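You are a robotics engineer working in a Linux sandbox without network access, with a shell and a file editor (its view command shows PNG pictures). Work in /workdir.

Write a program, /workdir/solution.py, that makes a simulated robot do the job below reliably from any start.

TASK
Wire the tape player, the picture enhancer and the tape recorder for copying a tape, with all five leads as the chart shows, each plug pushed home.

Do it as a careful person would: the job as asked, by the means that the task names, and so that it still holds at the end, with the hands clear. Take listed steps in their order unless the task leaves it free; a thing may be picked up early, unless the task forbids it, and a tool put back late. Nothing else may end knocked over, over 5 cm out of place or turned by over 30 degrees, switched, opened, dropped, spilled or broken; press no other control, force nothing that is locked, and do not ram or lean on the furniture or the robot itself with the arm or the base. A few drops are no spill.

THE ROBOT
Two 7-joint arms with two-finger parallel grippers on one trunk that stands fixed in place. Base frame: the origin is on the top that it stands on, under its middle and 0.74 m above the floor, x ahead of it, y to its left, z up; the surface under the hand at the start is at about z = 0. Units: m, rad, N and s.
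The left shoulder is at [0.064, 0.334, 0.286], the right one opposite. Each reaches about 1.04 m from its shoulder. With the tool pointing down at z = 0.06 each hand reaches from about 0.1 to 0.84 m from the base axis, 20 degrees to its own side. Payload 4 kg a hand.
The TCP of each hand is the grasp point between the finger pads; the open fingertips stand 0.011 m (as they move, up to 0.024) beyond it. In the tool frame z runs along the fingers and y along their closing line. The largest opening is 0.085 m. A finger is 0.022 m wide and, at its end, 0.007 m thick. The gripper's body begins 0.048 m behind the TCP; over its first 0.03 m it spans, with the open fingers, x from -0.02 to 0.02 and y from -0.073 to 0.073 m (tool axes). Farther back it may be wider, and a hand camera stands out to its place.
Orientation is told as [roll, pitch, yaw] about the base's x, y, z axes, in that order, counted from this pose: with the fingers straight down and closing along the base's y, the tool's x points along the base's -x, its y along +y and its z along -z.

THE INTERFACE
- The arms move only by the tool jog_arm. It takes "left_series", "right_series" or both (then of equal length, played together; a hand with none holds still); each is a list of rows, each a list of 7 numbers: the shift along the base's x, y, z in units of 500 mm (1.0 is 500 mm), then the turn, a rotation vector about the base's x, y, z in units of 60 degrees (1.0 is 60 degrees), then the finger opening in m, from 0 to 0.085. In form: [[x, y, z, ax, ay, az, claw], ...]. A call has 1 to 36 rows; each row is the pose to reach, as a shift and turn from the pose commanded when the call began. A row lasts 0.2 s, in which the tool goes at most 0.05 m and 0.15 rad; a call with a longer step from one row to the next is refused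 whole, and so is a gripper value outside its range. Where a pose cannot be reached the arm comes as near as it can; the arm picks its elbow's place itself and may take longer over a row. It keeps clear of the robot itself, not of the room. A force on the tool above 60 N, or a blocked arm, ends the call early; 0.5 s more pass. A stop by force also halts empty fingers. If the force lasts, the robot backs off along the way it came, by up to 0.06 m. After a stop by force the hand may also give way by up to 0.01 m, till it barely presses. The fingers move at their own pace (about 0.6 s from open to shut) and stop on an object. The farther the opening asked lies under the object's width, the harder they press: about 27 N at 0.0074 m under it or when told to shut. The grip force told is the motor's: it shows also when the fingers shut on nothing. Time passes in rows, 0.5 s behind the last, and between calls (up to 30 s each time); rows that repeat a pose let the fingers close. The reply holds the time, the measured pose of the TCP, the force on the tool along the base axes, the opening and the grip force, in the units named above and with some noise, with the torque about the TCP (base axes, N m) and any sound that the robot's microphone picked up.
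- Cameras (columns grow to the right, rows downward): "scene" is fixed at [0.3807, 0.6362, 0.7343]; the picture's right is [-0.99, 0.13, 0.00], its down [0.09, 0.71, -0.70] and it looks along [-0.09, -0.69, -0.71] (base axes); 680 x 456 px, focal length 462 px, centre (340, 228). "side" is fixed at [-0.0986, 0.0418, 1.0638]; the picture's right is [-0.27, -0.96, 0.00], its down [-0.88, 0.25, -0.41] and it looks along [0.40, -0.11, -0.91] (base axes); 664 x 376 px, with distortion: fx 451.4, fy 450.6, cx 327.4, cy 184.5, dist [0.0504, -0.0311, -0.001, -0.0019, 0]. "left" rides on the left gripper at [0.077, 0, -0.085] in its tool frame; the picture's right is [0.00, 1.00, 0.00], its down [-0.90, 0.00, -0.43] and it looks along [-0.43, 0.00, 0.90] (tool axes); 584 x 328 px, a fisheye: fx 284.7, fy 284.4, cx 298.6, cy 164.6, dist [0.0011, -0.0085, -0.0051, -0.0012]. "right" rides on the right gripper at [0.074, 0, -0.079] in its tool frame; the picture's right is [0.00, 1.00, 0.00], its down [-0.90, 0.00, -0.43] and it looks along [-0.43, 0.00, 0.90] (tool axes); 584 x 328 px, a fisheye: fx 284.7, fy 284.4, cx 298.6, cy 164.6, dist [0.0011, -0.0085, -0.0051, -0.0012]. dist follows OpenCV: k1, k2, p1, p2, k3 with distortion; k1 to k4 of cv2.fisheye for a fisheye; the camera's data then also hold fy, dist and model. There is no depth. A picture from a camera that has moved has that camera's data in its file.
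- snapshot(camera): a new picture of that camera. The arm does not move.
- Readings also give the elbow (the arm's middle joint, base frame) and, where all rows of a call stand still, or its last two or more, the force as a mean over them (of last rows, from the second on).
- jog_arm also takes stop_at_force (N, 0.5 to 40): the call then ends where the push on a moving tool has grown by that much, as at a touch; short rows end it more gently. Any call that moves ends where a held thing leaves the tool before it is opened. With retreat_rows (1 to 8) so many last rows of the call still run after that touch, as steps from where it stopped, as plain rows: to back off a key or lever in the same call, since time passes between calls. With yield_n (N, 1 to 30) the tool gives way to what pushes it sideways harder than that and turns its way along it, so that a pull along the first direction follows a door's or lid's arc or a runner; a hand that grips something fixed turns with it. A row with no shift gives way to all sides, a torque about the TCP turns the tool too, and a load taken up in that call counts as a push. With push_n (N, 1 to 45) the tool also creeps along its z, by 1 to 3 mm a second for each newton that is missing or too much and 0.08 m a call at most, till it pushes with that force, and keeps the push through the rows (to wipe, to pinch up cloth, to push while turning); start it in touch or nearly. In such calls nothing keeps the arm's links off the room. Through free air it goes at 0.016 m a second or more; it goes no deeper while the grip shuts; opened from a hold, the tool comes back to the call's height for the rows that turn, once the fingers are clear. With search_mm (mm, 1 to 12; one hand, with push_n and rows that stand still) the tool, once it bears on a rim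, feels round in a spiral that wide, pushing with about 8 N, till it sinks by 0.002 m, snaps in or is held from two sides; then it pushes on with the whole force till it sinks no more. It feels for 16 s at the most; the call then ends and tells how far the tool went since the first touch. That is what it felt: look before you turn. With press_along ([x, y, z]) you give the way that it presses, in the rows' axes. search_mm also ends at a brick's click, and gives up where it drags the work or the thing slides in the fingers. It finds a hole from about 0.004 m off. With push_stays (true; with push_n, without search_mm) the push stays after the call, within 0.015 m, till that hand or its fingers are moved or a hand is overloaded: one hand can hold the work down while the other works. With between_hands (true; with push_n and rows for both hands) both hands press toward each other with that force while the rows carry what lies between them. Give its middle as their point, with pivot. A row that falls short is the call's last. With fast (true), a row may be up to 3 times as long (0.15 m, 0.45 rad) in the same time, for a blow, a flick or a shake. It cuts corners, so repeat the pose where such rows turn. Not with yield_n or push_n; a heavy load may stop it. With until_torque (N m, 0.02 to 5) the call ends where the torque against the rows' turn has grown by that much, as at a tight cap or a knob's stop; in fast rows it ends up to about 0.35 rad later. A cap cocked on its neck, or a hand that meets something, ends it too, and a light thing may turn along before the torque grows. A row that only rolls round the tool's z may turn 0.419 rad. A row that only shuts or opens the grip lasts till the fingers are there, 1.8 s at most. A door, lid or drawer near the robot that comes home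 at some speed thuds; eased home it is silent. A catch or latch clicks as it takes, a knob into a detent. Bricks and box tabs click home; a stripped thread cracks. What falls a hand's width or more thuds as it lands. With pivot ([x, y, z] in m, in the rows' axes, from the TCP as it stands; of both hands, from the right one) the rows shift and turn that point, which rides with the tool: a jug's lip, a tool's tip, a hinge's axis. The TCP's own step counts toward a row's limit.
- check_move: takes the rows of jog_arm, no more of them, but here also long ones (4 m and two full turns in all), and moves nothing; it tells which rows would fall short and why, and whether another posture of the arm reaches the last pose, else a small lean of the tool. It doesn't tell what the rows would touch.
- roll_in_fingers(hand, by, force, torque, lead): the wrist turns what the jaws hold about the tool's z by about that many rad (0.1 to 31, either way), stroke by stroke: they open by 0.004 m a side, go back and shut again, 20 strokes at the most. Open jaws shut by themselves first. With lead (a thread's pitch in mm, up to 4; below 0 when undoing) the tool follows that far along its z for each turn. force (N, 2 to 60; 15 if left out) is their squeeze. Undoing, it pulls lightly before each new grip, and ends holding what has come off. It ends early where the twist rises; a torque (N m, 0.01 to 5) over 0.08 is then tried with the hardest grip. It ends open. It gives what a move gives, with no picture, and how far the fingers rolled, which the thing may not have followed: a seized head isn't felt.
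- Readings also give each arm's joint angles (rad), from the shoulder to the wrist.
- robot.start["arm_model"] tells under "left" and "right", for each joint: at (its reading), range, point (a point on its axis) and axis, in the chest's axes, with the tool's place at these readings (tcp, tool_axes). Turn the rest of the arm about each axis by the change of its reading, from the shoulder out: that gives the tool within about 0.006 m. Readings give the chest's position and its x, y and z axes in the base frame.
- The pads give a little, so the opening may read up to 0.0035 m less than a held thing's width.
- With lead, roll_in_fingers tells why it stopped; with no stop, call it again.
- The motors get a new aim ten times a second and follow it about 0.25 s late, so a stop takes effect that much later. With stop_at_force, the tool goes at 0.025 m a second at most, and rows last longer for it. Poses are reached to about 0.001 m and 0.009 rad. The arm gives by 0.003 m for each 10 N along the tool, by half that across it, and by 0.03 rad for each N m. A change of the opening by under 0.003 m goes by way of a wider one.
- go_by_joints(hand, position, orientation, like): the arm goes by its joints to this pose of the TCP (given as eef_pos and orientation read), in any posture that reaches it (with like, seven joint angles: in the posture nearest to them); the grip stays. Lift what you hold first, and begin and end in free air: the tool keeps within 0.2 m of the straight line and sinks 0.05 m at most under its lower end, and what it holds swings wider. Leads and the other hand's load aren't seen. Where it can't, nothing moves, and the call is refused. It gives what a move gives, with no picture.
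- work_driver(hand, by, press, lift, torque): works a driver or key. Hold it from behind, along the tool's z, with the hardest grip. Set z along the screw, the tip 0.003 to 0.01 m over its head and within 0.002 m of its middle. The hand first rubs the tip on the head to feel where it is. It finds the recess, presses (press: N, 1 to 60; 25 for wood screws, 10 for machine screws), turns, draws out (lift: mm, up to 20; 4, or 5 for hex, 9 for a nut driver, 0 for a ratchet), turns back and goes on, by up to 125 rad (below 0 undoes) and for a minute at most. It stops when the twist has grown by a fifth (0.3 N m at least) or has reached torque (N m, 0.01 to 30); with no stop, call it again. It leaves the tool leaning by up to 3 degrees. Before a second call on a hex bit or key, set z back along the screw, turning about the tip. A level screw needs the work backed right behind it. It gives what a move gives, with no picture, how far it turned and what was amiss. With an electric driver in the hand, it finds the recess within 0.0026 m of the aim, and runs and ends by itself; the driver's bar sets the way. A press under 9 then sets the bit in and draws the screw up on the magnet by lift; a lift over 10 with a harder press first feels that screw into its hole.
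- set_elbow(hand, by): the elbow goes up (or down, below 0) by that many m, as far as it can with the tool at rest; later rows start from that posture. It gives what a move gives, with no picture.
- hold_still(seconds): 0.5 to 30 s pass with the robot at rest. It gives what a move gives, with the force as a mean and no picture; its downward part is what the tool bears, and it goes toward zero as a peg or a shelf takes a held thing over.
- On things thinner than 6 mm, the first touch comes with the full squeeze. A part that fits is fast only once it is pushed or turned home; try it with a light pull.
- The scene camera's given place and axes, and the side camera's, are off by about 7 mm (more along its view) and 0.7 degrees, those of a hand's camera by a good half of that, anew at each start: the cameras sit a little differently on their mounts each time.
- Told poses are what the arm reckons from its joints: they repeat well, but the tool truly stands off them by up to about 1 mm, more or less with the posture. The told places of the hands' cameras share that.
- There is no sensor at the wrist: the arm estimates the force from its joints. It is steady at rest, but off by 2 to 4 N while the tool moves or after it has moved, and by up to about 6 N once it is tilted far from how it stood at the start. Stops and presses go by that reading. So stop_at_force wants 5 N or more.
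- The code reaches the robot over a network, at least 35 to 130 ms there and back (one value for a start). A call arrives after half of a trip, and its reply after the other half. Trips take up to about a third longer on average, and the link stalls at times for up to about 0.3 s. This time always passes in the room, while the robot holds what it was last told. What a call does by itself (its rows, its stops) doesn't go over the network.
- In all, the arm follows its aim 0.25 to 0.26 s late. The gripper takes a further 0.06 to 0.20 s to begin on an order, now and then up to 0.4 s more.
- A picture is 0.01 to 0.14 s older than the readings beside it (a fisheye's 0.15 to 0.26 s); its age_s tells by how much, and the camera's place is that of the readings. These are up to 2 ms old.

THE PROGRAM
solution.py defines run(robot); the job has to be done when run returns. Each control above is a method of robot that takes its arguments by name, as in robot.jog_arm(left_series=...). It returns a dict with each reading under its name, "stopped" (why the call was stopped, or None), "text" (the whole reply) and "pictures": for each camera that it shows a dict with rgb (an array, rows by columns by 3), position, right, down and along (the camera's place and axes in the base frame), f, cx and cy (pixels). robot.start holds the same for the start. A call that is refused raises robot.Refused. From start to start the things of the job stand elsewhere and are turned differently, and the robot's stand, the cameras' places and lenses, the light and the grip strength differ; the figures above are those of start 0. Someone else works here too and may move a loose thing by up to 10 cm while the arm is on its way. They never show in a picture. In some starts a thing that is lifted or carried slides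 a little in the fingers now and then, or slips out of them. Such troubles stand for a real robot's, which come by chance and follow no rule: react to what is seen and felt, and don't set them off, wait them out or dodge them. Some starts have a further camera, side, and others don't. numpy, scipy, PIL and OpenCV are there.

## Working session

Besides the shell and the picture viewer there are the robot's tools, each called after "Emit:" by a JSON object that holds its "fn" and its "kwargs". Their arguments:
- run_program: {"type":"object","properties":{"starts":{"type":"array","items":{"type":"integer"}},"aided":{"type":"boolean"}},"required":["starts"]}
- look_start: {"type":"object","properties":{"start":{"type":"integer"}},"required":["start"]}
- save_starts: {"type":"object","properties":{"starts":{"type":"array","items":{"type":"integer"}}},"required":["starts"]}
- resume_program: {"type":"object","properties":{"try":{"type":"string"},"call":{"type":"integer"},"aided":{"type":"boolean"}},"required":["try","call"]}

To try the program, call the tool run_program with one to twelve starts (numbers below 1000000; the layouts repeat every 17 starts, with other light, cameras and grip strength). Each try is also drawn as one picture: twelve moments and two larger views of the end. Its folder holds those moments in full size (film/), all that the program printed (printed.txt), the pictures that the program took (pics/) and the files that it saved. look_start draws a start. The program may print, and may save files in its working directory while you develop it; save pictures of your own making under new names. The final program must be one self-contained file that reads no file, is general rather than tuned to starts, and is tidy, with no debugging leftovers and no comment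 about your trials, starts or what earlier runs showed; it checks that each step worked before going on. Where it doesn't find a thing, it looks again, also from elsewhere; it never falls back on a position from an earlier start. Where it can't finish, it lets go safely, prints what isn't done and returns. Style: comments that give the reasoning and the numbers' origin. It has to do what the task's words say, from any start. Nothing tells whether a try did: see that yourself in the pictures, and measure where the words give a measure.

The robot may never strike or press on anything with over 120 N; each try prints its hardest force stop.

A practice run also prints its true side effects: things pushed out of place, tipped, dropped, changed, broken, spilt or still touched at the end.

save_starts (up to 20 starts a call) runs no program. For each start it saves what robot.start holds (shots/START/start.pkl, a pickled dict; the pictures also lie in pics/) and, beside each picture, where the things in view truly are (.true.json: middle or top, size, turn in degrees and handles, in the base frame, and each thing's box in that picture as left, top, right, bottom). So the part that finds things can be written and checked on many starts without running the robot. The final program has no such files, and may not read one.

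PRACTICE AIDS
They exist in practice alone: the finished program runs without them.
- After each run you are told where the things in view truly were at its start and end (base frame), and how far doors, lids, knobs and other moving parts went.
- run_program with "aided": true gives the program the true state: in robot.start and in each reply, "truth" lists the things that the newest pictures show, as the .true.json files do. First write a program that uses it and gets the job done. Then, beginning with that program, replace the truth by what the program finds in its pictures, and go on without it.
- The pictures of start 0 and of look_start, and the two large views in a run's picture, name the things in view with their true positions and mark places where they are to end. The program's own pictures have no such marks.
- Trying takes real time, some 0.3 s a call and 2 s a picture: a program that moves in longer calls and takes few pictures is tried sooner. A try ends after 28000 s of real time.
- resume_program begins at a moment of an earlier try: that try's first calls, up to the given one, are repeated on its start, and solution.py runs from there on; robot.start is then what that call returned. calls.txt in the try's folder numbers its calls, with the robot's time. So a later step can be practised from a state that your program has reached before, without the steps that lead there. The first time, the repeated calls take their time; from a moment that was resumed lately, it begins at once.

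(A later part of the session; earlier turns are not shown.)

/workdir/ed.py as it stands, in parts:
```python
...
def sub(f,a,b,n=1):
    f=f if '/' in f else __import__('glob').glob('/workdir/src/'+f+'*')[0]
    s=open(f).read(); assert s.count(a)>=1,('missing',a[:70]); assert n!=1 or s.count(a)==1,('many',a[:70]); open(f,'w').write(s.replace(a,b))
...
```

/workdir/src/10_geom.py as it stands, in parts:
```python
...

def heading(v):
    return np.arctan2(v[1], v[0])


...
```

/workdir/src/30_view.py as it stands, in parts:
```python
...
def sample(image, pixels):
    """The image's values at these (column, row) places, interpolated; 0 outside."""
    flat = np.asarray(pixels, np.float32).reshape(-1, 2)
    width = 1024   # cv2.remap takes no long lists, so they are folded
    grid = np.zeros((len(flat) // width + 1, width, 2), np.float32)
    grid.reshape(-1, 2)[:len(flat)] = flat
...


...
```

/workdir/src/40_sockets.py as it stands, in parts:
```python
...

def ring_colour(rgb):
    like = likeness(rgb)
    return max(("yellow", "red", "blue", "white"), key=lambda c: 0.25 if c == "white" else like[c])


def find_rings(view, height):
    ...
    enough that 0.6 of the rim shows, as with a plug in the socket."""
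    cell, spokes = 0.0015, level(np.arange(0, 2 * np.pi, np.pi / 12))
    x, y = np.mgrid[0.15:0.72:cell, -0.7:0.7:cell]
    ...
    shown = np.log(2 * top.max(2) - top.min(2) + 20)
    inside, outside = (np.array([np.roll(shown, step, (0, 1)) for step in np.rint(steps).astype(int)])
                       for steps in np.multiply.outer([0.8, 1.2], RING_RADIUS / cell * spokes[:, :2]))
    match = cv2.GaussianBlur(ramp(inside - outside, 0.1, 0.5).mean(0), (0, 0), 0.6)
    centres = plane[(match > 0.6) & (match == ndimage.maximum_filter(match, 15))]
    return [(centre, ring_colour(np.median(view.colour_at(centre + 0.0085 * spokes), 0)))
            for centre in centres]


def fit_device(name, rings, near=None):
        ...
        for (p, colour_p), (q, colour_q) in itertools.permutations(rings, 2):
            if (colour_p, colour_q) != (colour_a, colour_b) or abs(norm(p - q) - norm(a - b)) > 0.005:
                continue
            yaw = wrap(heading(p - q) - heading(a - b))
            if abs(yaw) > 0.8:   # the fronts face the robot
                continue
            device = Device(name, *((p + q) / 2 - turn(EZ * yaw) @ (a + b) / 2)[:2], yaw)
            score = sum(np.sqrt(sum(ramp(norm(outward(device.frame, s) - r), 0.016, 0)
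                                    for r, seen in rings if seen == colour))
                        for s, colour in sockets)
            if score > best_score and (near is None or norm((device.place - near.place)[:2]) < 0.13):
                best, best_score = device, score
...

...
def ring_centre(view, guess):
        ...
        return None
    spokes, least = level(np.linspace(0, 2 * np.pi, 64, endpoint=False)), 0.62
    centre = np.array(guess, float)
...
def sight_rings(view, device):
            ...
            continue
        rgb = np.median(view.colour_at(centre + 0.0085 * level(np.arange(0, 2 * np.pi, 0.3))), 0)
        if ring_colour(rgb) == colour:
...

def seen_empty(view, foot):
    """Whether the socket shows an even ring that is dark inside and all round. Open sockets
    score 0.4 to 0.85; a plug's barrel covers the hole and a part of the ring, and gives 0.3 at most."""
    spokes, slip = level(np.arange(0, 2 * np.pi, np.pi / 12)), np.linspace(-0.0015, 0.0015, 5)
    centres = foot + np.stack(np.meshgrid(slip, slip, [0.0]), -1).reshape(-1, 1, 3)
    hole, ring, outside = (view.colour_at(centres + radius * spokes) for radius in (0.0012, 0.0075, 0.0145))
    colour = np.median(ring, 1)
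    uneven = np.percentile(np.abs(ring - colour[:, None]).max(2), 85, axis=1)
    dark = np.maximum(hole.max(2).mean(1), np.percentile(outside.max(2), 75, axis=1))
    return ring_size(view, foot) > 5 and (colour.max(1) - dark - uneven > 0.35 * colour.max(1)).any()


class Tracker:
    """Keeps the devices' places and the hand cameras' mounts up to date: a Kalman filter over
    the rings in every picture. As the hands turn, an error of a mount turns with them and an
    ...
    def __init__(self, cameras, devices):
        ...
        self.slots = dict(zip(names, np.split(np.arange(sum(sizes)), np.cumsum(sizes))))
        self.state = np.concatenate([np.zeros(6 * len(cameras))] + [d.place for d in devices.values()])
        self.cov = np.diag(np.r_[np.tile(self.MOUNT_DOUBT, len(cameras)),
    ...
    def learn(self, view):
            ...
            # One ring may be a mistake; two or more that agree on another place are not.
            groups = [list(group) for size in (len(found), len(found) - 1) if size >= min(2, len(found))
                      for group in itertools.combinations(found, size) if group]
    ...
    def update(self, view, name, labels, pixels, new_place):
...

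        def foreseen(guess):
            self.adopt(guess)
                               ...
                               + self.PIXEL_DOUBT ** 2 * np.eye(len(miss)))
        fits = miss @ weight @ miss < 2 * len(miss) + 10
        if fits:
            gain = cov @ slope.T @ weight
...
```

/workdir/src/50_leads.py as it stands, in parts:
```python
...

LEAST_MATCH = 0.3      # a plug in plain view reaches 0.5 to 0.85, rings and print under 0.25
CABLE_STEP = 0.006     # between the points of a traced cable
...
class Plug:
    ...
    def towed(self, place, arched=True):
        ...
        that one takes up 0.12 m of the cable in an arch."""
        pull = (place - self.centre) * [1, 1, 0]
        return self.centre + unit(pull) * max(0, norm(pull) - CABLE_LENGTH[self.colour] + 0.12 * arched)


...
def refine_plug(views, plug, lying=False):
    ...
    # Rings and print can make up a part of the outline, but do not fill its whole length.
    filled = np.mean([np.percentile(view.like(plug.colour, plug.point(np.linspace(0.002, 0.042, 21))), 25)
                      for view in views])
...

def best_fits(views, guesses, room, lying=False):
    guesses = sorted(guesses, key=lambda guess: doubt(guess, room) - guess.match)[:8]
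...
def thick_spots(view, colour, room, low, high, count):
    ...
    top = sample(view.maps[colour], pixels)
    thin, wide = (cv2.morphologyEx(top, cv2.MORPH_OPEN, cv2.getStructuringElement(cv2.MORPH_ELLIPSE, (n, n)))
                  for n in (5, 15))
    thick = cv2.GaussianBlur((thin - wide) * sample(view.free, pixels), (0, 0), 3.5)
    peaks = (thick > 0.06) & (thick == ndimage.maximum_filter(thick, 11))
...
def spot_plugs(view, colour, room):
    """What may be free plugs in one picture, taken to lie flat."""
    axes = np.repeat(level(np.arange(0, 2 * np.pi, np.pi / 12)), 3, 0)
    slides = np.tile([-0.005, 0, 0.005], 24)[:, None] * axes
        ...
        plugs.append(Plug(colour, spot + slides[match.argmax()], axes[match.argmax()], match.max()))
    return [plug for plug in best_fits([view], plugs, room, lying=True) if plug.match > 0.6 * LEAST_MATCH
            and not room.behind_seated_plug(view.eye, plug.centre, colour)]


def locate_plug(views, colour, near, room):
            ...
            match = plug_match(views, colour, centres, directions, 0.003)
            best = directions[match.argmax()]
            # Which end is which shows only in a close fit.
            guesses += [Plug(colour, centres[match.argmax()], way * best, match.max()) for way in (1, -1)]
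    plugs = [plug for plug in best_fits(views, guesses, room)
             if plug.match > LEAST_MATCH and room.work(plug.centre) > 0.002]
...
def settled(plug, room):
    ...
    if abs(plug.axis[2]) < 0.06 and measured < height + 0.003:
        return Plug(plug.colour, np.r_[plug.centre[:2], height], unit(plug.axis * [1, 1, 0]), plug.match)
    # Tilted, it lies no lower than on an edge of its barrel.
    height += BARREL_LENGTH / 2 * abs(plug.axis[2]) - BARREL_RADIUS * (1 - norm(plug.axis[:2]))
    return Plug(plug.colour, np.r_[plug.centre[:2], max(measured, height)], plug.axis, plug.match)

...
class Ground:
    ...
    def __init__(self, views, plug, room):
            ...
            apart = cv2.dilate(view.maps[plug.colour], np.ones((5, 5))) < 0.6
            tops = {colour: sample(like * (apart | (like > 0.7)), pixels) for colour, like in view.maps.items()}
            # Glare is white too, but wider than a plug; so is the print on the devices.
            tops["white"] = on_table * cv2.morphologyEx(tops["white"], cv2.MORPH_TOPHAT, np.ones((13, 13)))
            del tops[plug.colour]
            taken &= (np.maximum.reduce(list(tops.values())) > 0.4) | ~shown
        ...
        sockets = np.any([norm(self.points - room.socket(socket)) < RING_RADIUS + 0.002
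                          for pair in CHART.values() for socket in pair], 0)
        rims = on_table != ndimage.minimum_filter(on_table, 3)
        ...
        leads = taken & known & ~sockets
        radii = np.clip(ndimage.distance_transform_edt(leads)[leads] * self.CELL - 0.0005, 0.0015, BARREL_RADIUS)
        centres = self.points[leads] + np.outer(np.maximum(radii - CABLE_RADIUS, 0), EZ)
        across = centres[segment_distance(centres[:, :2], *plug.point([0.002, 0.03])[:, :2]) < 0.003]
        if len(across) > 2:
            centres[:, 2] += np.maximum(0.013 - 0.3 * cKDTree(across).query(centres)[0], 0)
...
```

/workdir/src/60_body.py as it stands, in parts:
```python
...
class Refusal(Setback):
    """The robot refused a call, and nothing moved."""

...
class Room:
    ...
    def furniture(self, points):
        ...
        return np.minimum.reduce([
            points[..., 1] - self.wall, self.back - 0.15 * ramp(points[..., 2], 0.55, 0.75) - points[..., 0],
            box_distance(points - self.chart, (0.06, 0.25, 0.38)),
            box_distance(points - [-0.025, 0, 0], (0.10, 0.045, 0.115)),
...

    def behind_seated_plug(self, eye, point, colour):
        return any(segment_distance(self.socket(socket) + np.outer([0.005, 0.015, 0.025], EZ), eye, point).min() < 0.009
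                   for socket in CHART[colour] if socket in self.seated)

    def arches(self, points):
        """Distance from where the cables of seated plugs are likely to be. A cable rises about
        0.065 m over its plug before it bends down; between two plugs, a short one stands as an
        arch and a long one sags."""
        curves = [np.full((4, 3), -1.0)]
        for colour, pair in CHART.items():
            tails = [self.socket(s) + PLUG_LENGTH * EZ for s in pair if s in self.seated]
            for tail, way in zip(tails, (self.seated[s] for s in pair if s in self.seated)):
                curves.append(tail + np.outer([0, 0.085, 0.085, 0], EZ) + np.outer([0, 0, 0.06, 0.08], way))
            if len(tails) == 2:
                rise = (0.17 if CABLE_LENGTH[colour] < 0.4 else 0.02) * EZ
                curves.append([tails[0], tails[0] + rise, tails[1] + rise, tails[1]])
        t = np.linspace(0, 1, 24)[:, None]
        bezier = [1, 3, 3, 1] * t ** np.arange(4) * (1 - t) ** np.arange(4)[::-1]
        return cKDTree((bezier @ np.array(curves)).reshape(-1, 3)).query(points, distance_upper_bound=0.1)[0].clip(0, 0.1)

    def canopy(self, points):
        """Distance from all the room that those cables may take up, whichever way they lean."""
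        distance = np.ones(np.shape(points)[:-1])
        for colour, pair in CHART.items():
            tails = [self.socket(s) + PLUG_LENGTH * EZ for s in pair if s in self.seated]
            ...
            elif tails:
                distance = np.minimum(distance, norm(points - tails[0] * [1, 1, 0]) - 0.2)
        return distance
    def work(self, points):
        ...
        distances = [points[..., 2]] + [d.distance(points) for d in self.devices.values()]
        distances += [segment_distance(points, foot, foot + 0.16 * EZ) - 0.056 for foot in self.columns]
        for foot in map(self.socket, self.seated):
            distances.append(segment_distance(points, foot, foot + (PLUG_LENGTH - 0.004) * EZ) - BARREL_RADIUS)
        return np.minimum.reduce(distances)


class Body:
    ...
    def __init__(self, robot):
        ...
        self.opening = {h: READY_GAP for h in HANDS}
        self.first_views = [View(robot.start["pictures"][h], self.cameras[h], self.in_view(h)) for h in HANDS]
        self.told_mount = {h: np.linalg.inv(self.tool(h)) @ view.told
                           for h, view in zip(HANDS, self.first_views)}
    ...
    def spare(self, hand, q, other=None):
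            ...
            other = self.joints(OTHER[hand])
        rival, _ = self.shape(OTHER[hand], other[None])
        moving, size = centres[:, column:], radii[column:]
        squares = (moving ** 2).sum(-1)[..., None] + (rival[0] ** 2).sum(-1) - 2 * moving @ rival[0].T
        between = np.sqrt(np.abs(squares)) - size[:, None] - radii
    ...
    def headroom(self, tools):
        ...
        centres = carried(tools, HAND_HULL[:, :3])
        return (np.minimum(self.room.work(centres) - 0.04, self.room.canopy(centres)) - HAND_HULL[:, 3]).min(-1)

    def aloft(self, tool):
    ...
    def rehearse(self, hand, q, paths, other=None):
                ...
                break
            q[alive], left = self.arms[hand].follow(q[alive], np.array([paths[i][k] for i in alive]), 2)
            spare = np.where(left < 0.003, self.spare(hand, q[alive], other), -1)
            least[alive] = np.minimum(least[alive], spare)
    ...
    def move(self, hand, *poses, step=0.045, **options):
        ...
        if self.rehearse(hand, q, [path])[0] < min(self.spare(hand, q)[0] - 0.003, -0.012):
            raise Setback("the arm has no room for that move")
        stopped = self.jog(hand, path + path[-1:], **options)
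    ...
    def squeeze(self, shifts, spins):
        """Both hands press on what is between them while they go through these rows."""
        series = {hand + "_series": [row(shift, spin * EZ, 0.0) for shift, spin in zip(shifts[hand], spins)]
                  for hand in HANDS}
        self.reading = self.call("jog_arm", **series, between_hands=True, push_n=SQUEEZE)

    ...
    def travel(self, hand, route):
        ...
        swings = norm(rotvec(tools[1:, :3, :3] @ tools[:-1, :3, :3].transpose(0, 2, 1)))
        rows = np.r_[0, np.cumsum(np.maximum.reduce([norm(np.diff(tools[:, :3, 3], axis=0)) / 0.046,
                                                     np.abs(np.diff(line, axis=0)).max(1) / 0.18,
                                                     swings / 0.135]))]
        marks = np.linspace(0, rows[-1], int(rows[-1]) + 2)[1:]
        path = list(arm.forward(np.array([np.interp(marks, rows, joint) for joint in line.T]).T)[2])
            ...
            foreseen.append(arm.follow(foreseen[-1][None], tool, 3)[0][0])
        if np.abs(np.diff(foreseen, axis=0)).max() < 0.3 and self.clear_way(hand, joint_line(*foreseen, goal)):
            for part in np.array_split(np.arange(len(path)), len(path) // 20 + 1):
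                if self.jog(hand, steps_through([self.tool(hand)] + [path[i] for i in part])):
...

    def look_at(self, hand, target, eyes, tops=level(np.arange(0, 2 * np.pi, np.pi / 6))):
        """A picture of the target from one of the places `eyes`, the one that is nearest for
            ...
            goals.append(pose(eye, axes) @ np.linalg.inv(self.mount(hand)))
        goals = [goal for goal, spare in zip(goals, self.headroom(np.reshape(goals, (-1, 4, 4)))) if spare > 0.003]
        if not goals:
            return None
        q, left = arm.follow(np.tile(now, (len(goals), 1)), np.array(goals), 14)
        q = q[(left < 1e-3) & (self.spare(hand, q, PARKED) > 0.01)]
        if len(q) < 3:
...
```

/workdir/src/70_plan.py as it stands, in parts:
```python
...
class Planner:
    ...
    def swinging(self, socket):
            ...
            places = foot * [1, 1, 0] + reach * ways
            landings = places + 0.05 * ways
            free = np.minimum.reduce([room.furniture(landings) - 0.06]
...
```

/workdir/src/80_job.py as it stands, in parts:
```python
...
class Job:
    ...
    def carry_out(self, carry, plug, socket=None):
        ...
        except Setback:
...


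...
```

```bash
cd /workdir && cat > tmp/e.py <<'E'
import sys; sys.path.insert(0,'/workdir')
from ed import *
sub('60','''    """The robot refused a call, and nothing moved."""''','''    """A move was refused, by the robot or by the checks here, and nothing moved."""''')
sub('60','raise Setback("the arm has no room for that move")','raise Refusal("the arm has no room for that move")')
sub('80','''        except Setback:
            if body.gap(hand) < 0.0008:''','''        except Setback as setback:
            if isinstance(setback, Refusal):
                body.shunned.append((hand, carry.posture))
            if body.gap(hand) < 0.0008:''')
sub('80','''        if carry is None:
            raise Setback(f"no way to take''','''        if carry is None:
            self.body.shunned.clear()
            raise Setback(f"no way to take''')

# ---- formatting, 40
sub('40','''    inside, outside = (np.array([np.roll(shown, step, (0, 1)) for step in np.rint(steps).astype(int)])
                       for steps in np.multiply.outer([0.8, 1.2], RING_RADIUS / cell * spokes[:, :2]))
''','''    rims = np.rint(np.multiply.outer([0.8, 1.2], RING_RADIUS / cell * spokes[:, :2])).astype(int)
    inside, outside = (np.array([np.roll(shown, step, (0, 1)) for step in rim]) for rim in rims)
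''')
sub('40','''    return [(centre, ring_colour(np.median(view.colour_at(centre + 0.0085 * spokes), 0)))
            for centre in centres]
''','''    return [(centre, ring_colour(ring_paint(view, centre))) for centre in centres]
''')
sub('40','''def ring_colour(rgb):
    like =''','''def ring_paint(view, centre):
    return np.median(view.colour_at(centre + 0.77 * RING_RADIUS * compass(24)), 0)


def ring_colour(rgb):
    """A ring that has no marked colour is the white one, however dim it is."""
    like =''')
sub('40','0.0015, level(np.arange(0, 2 * np.pi, np.pi / 12))','0.0015, compass(24)')
sub('40','''            if (colour_p, colour_q) != (colour_a, colour_b) or abs(norm(p - q) - norm(a - b)) > 0.005:
                continue
            yaw = wrap(heading(p - q) - heading(a - b))
            if abs(yaw) > 0.8:   # the fronts face the robot
                continue
            device = Device(name, *((p + q) / 2 - turn(EZ * yaw) @ (a + b) / 2)[:2], yaw)
''','''            if (colour_p, colour_q) != (colour_a, colour_b):
                continue
            yaw = wrap(heading(p - q) - heading(a - b))
            if abs(norm(p - q) - norm(a - b)) > 0.005 or abs(yaw) > 0.8:   # fronts face the robot
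                continue
            device = Device(name, *((p + q) / 2 - turn(EZ * yaw) @ (a + b) / 2)[:2], yaw)
            if near and norm((device.place - near.place)[:2]) > 0.13:
                continue
''')
sub('40',''' and (near is None or norm((device.place - near.place)[:2]) < 0.13):''',':')
sub('40','level(np.linspace(0, 2 * np.pi, 64, endpoint=False)), 0.62','compass(64), 0.62')
sub('40','np.median(view.colour_at(centre + 0.0085 * level(np.arange(0, 2 * np.pi, 0.3))), 0)','ring_paint(view, centre)')
between('40','def seen_empty(','class Tracker','''def seen_empty(view, foot):
    """Whether the socket shows an even ring that is darker by a good third inside and all round.
    A plug's barrel covers the hole and a part of the ring."""
    slip = np.linspace(-0.0015, 0.0015, 5)
    centres = foot + np.stack(np.meshgrid(slip, slip, [0.0]), -1).reshape(-1, 1, 3)
    hole, ring, outside = (view.colour_at(centres + radius * compass(24))
                           for radius in (0.0012, 0.0075, 0.0145))
    colour = np.median(ring, 1)
    uneven = np.percentile(np.abs(ring - colour[:, None]).max(2), 85, axis=1)
    dark = np.maximum(hole.max(2).mean(1), np.percentile(outside.max(2), 75, axis=1))
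    return ring_size(view, foot) > 5 and (dark + uneven < 0.65 * colour.max(1)).any()


''')
sub('40','''np.concatenate([np.zeros(6 * len(cameras))] + [d.place for d in devices.values()])''','''np.append(np.zeros(6 * len(cameras)), [d.place for d in devices.values()])''')
between('40','            groups = [list(group)','        def foreseen','''            groups = [group for size in (len(found), len(found) - 1) if size >= min(2, len(found))
                      for group in itertools.combinations(found, size)]
            for place, least in ((None, 1), (device.place, 2)):
                if any(len(group) >= least and self.update(view, name, group, found, place)
                       for group in groups):
                    break

    def update(self, view, name, labels, pixels, new_place):
        """Takes the rings in, unless they miss by more than the doubts allow."""
        own, state, cov = self.slots[name], self.state, self.cov.copy()
        if new_place is not None:
            state, cov = self.afresh(name, new_place)
        cov[own, own] += np.array([0.0001, 0.0001, 0.0007]) ** 2   # cables tug at the devices

''')
sub('40','''        fits = miss @ weight @ miss < 2 * len(miss) + 10
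''','''        fits = miss @ weight @ miss < 2 * len(miss) + 10   # chi-squared, at about 99.9 %
''')
sub('10','''def heading(v):''','''def compass(count):
    """So many level directions, evenly all round."""
    return level(np.linspace(0, 2 * np.pi, count, endpoint=False))


def flat(v):
    return v * np.array([1, 1, 0])


def heading(v):''')

# ---- 50
sub('50','''LEAST_MATCH = 0.3      # a plug in plain view reaches 0.5 to 0.85, rings and print under 0.25''','''LEAST_MATCH = 0.3      # what a plug gets that shows three of its outline's five sides well''')
sub('50','''        pull = (place - self.centre) * [1, 1, 0]
        return self.centre + unit(pull) * max(0, norm(pull) - CABLE_LENGTH[self.colour] + 0.12 * arched)
''','''        pull, free = flat(place - self.centre), CABLE_LENGTH[self.colour] - 0.12 * arched
        return self.centre + unit(pull) * max(0, norm(pull) - free)
''')
between('50','    filled = np.mean(','def best_fits','''    spine = plug.point(np.linspace(0.002, 0.042, 21))
    filled = np.mean([np.percentile(view.like(plug.colour, spine), 25) for view in views])
    outlined = plug_match(views, plug.colour, centre[None], axis[None], 0.0028)[0]
    return replace(plug, match=min(outlined, 1.2 * filled))


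def doubt(plug, room):
    """What comes off a free plug's match for where it is. Up on the devices, rings and arching
    cables can pass for a part of a plug, and print for more of a white one."""
    for foot in map(room.socket, room.seated):
        if segment_distance(plug.centre, foot, foot + 0.06 * EZ) < 0.018:
            return 1.0
    return (plug.centre[2] > 0.035) * (0.22 if plug.colour == "white" else 0.12)


''')
sub('50','''    thin, wide = (cv2.morphologyEx(top, cv2.MORPH_OPEN, cv2.getStructuringElement(cv2.MORPH_ELLIPSE, (n, n)))
                  for n in (5, 15))
''','''    discs = [cv2.getStructuringElement(cv2.MORPH_ELLIPSE, (cells, cells)) for cells in (5, 15)]
    thin, wide = (cv2.morphologyEx(top, cv2.MORPH_OPEN, disc) for disc in discs)
''')
sub('50','np.repeat(level(np.arange(0, 2 * np.pi, np.pi / 12)), 3, 0)','np.repeat(compass(24), 3, 0)')
sub('50','''    return [plug for plug in best_fits([view], plugs, room, lying=True) if plug.match > 0.6 * LEAST_MATCH
''','''    return [plug for plug in best_fits([view], plugs, room, lying=True)
            if plug.match > 0.6 * LEAST_MATCH
''')
sub('50','''            best = directions[match.argmax()]
''','''            best = match.argmax()
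''')
sub('50','''            guesses += [Plug(colour, centres[match.argmax()], way * best, match.max()) for way in (1, -1)]
''','''            guesses += [Plug(colour, centres[best], way * directions[best], match[best])
                        for way in (1, -1)]
''')
sub('50','''Plug(plug.colour, np.r_[plug.centre[:2], height], unit(plug.axis * [1, 1, 0]), plug.match)''','''replace(plug, centre=np.r_[plug.centre[:2], height], axis=unit(flat(plug.axis)))''')
sub('50','''Plug(plug.colour, np.r_[plug.centre[:2], max(measured, height)], plug.axis, plug.match)''','''replace(plug, centre=np.r_[plug.centre[:2], max(measured, height)])''')
sub('50','''            tops = {colour: sample(like * (apart | (like > 0.7)), pixels) for colour, like in view.maps.items()}
''','''            tops = {colour: sample(like * (apart | (like > 0.7)), pixels)
                    for colour, like in view.maps.items()}
''')
sub('50','''            tops["white"] = on_table * cv2.morphologyEx(tops["white"], cv2.MORPH_TOPHAT, np.ones((13, 13)))
''','''            narrow = cv2.morphologyEx(tops["white"], cv2.MORPH_TOPHAT, np.ones((13, 13)))
            tops["white"] = on_table * narrow
''')
sub('50','''                          for pair in CHART.values() for socket in pair], 0)''','''                          for socket in LEAD_OF], 0)''')
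sub('50','''        radii = np.clip(ndimage.distance_transform_edt(leads)[leads] * self.CELL - 0.0005, 0.0015, BARREL_RADIUS)
''','''        radii = ndimage.distance_transform_edt(leads)[leads] * self.CELL - 0.0005
        radii = np.clip(radii, 0.0015, BARREL_RADIUS)
''')
sub('50','''        across = centres[segment_distance(centres[:, :2], *plug.point([0.002, 0.03])[:, :2]) < 0.003]
''','''        across = centres[segment_distance(flat(centres), *flat(plug.point([0.002, 0.03]))) < 0.003]
''')
sub('30','''    flat = np.asarray(pixels, np.float32).reshape(-1, 2)
''','''    places = np.asarray(pixels, np.float32).reshape(-1, 2)
''')
sub('30','len(flat)','len(places)',0); sub('30','= flat\n','= places\n')

# ---- 60
sub('60','''            points[..., 1] - self.wall, self.back - 0.15''','''            points[..., 1] - self.wall,
            self.back - 0.15''')
between('60','    def behind_seated_plug','    def canopy','''    def behind_seated_plug(self, eye, point, colour):
        barrel = np.outer([0.005, 0.015, 0.025], EZ)
        return any(segment_distance(self.socket(socket) + barrel, eye, point).min() < 0.009
                   for socket in CHART[colour] if socket in self.seated)

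    def arches(self, points):
        """Distance from where the cables of seated plugs are likely to be, up to 0.1 m. A cable
        rises about 0.065 m over its plug before it bends down; between two plugs, a short one
        stands as an arch and a long one sags."""
        curves = [np.full((4, 3), -1.0)]   # one out of the way, as there may be no other
        for colour, pair in CHART.items():
            tails = [self.socket(s) + PLUG_LENGTH * EZ for s in pair if s in self.seated]
            for tail, way in zip(tails, (self.seated[s] for s in pair if s in self.seated)):
                top = tail + 0.085 * EZ
                curves.append([tail, top, top + 0.06 * way, tail + 0.08 * way])
            if len(tails) == 2:
                rise = (0.17 if CABLE_LENGTH[colour] < 0.4 else 0.02) * EZ
                curves.append([tails[0], tails[0] + rise, tails[1] + rise, tails[1]])
        t = np.linspace(0, 1, 24)[:, None]
        bezier = [1, 3, 3, 1] * t ** np.arange(4) * (1 - t) ** np.arange(4)[::-1]
        cables = cKDTree((bezier @ np.array(curves)).reshape(-1, 3))
        return cables.query(points, distance_upper_bound=0.1)[0].clip(0, 0.1)

''')
sub('60','tails[0] * [1, 1, 0]','flat(tails[0])')
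sub('60','''        distances += [segment_distance(points, foot, foot + 0.16 * EZ) - 0.056 for foot in self.columns]
        for foot in map(self.socket, self.seated):
            distances.append(segment_distance(points, foot, foot + (PLUG_LENGTH - 0.004) * EZ) - BARREL_RADIUS)
        return np.minimum.reduce(distances)
''','''        posts = [(foot, 0.16, 0.056) for foot in self.columns]
        posts += [(self.socket(s), PLUG_LENGTH - 0.004, BARREL_RADIUS) for s in self.seated]
        distances += [segment_distance(points, foot, foot + height * EZ) - radius
                      for foot, height, radius in posts]
        return np.minimum.reduce(distances)
''')
sub('60','''self.cameras[h], self.in_view(h)) for h in HANDS]''','''self.cameras[h], self.in_view(h))
                            for h in HANDS]''')
sub('60','''        rival, _ = self.shape(OTHER[hand], other[None])
''','''        rival = self.shape(OTHER[hand], other[None])[0][0]
''')
sub('60','(rival[0] ** 2).sum(-1) - 2 * moving @ rival[0].T','(rival ** 2).sum(-1) - 2 * moving @ rival.T')
sub('60','''        return (np.minimum(self.room.work(centres) - 0.04, self.room.canopy(centres)) - HAND_HULL[:, 3]).min(-1)
''','''        free = np.minimum(self.room.work(centres) - 0.04, self.room.canopy(centres))
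        return (free - HAND_HULL[:, 3]).min(-1)
''')
sub('60','''            q[alive], left = self.arms[hand].follow(q[alive], np.array([paths[i][k] for i in alive]), 2)
''','''            goals = np.array([paths[i][k] for i in alive])
            q[alive], left = self.arms[hand].follow(q[alive], goals, 2)
''')
sub('60','''        series = {hand + "_series": [row(shift, spin * EZ, 0.0) for shift, spin in zip(shifts[hand], spins)]
                  for hand in HANDS}
''','''        series = {hand + "_series": [row(shift, spin * EZ, 0.0)
                                     for shift, spin in zip(shifts[hand], spins)] for hand in HANDS}
''')
sub('60','''        rows = np.r_[0, np.cumsum(np.maximum.reduce([norm(np.diff(tools[:, :3, 3], axis=0)) / 0.046,
                                                     np.abs(np.diff(line, axis=0)).max(1) / 0.18,
                                                     swings / 0.135]))]
''','''        shifts, turns = norm(np.diff(tools[:, :3, 3], axis=0)), np.abs(np.diff(line, axis=0)).max(1)
        rows = np.r_[0, np.maximum.reduce([shifts / 0.046, swings / 0.135, turns / 0.18]).cumsum()]
''')
sub('60','''        if np.abs(np.diff(foreseen, axis=0)).max() < 0.3 and self.clear_way(hand, joint_line(*foreseen, goal)):
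''','''        smooth = np.abs(np.diff(foreseen, axis=0)).max() < 0.3
        if smooth and self.clear_way(hand, joint_line(*foreseen, goal)):
''')
sub('60','tops=level(np.arange(0, 2 * np.pi, np.pi / 6))','tops=compass(12)')
sub('60','''        goals = [goal for goal, spare in zip(goals, self.headroom(np.reshape(goals, (-1, 4, 4)))) if spare > 0.003]
        if not goals:
            return None
        q, left = arm.follow(np.tile(now, (len(goals), 1)), np.array(goals), 14)
''','''        goals = np.reshape(goals, (-1, 4, 4))
        goals = goals[self.headroom(goals) > 0.003]
        if not len(goals):
            return None
        q, left = arm.follow(np.tile(now, (len(goals), 1)), goals, 14)
''')
E
python3 tmp/e.py; awk 'length>100 {print FILENAME": "FNR}' src/[0-6]*.py
```

```text
(no output)
```

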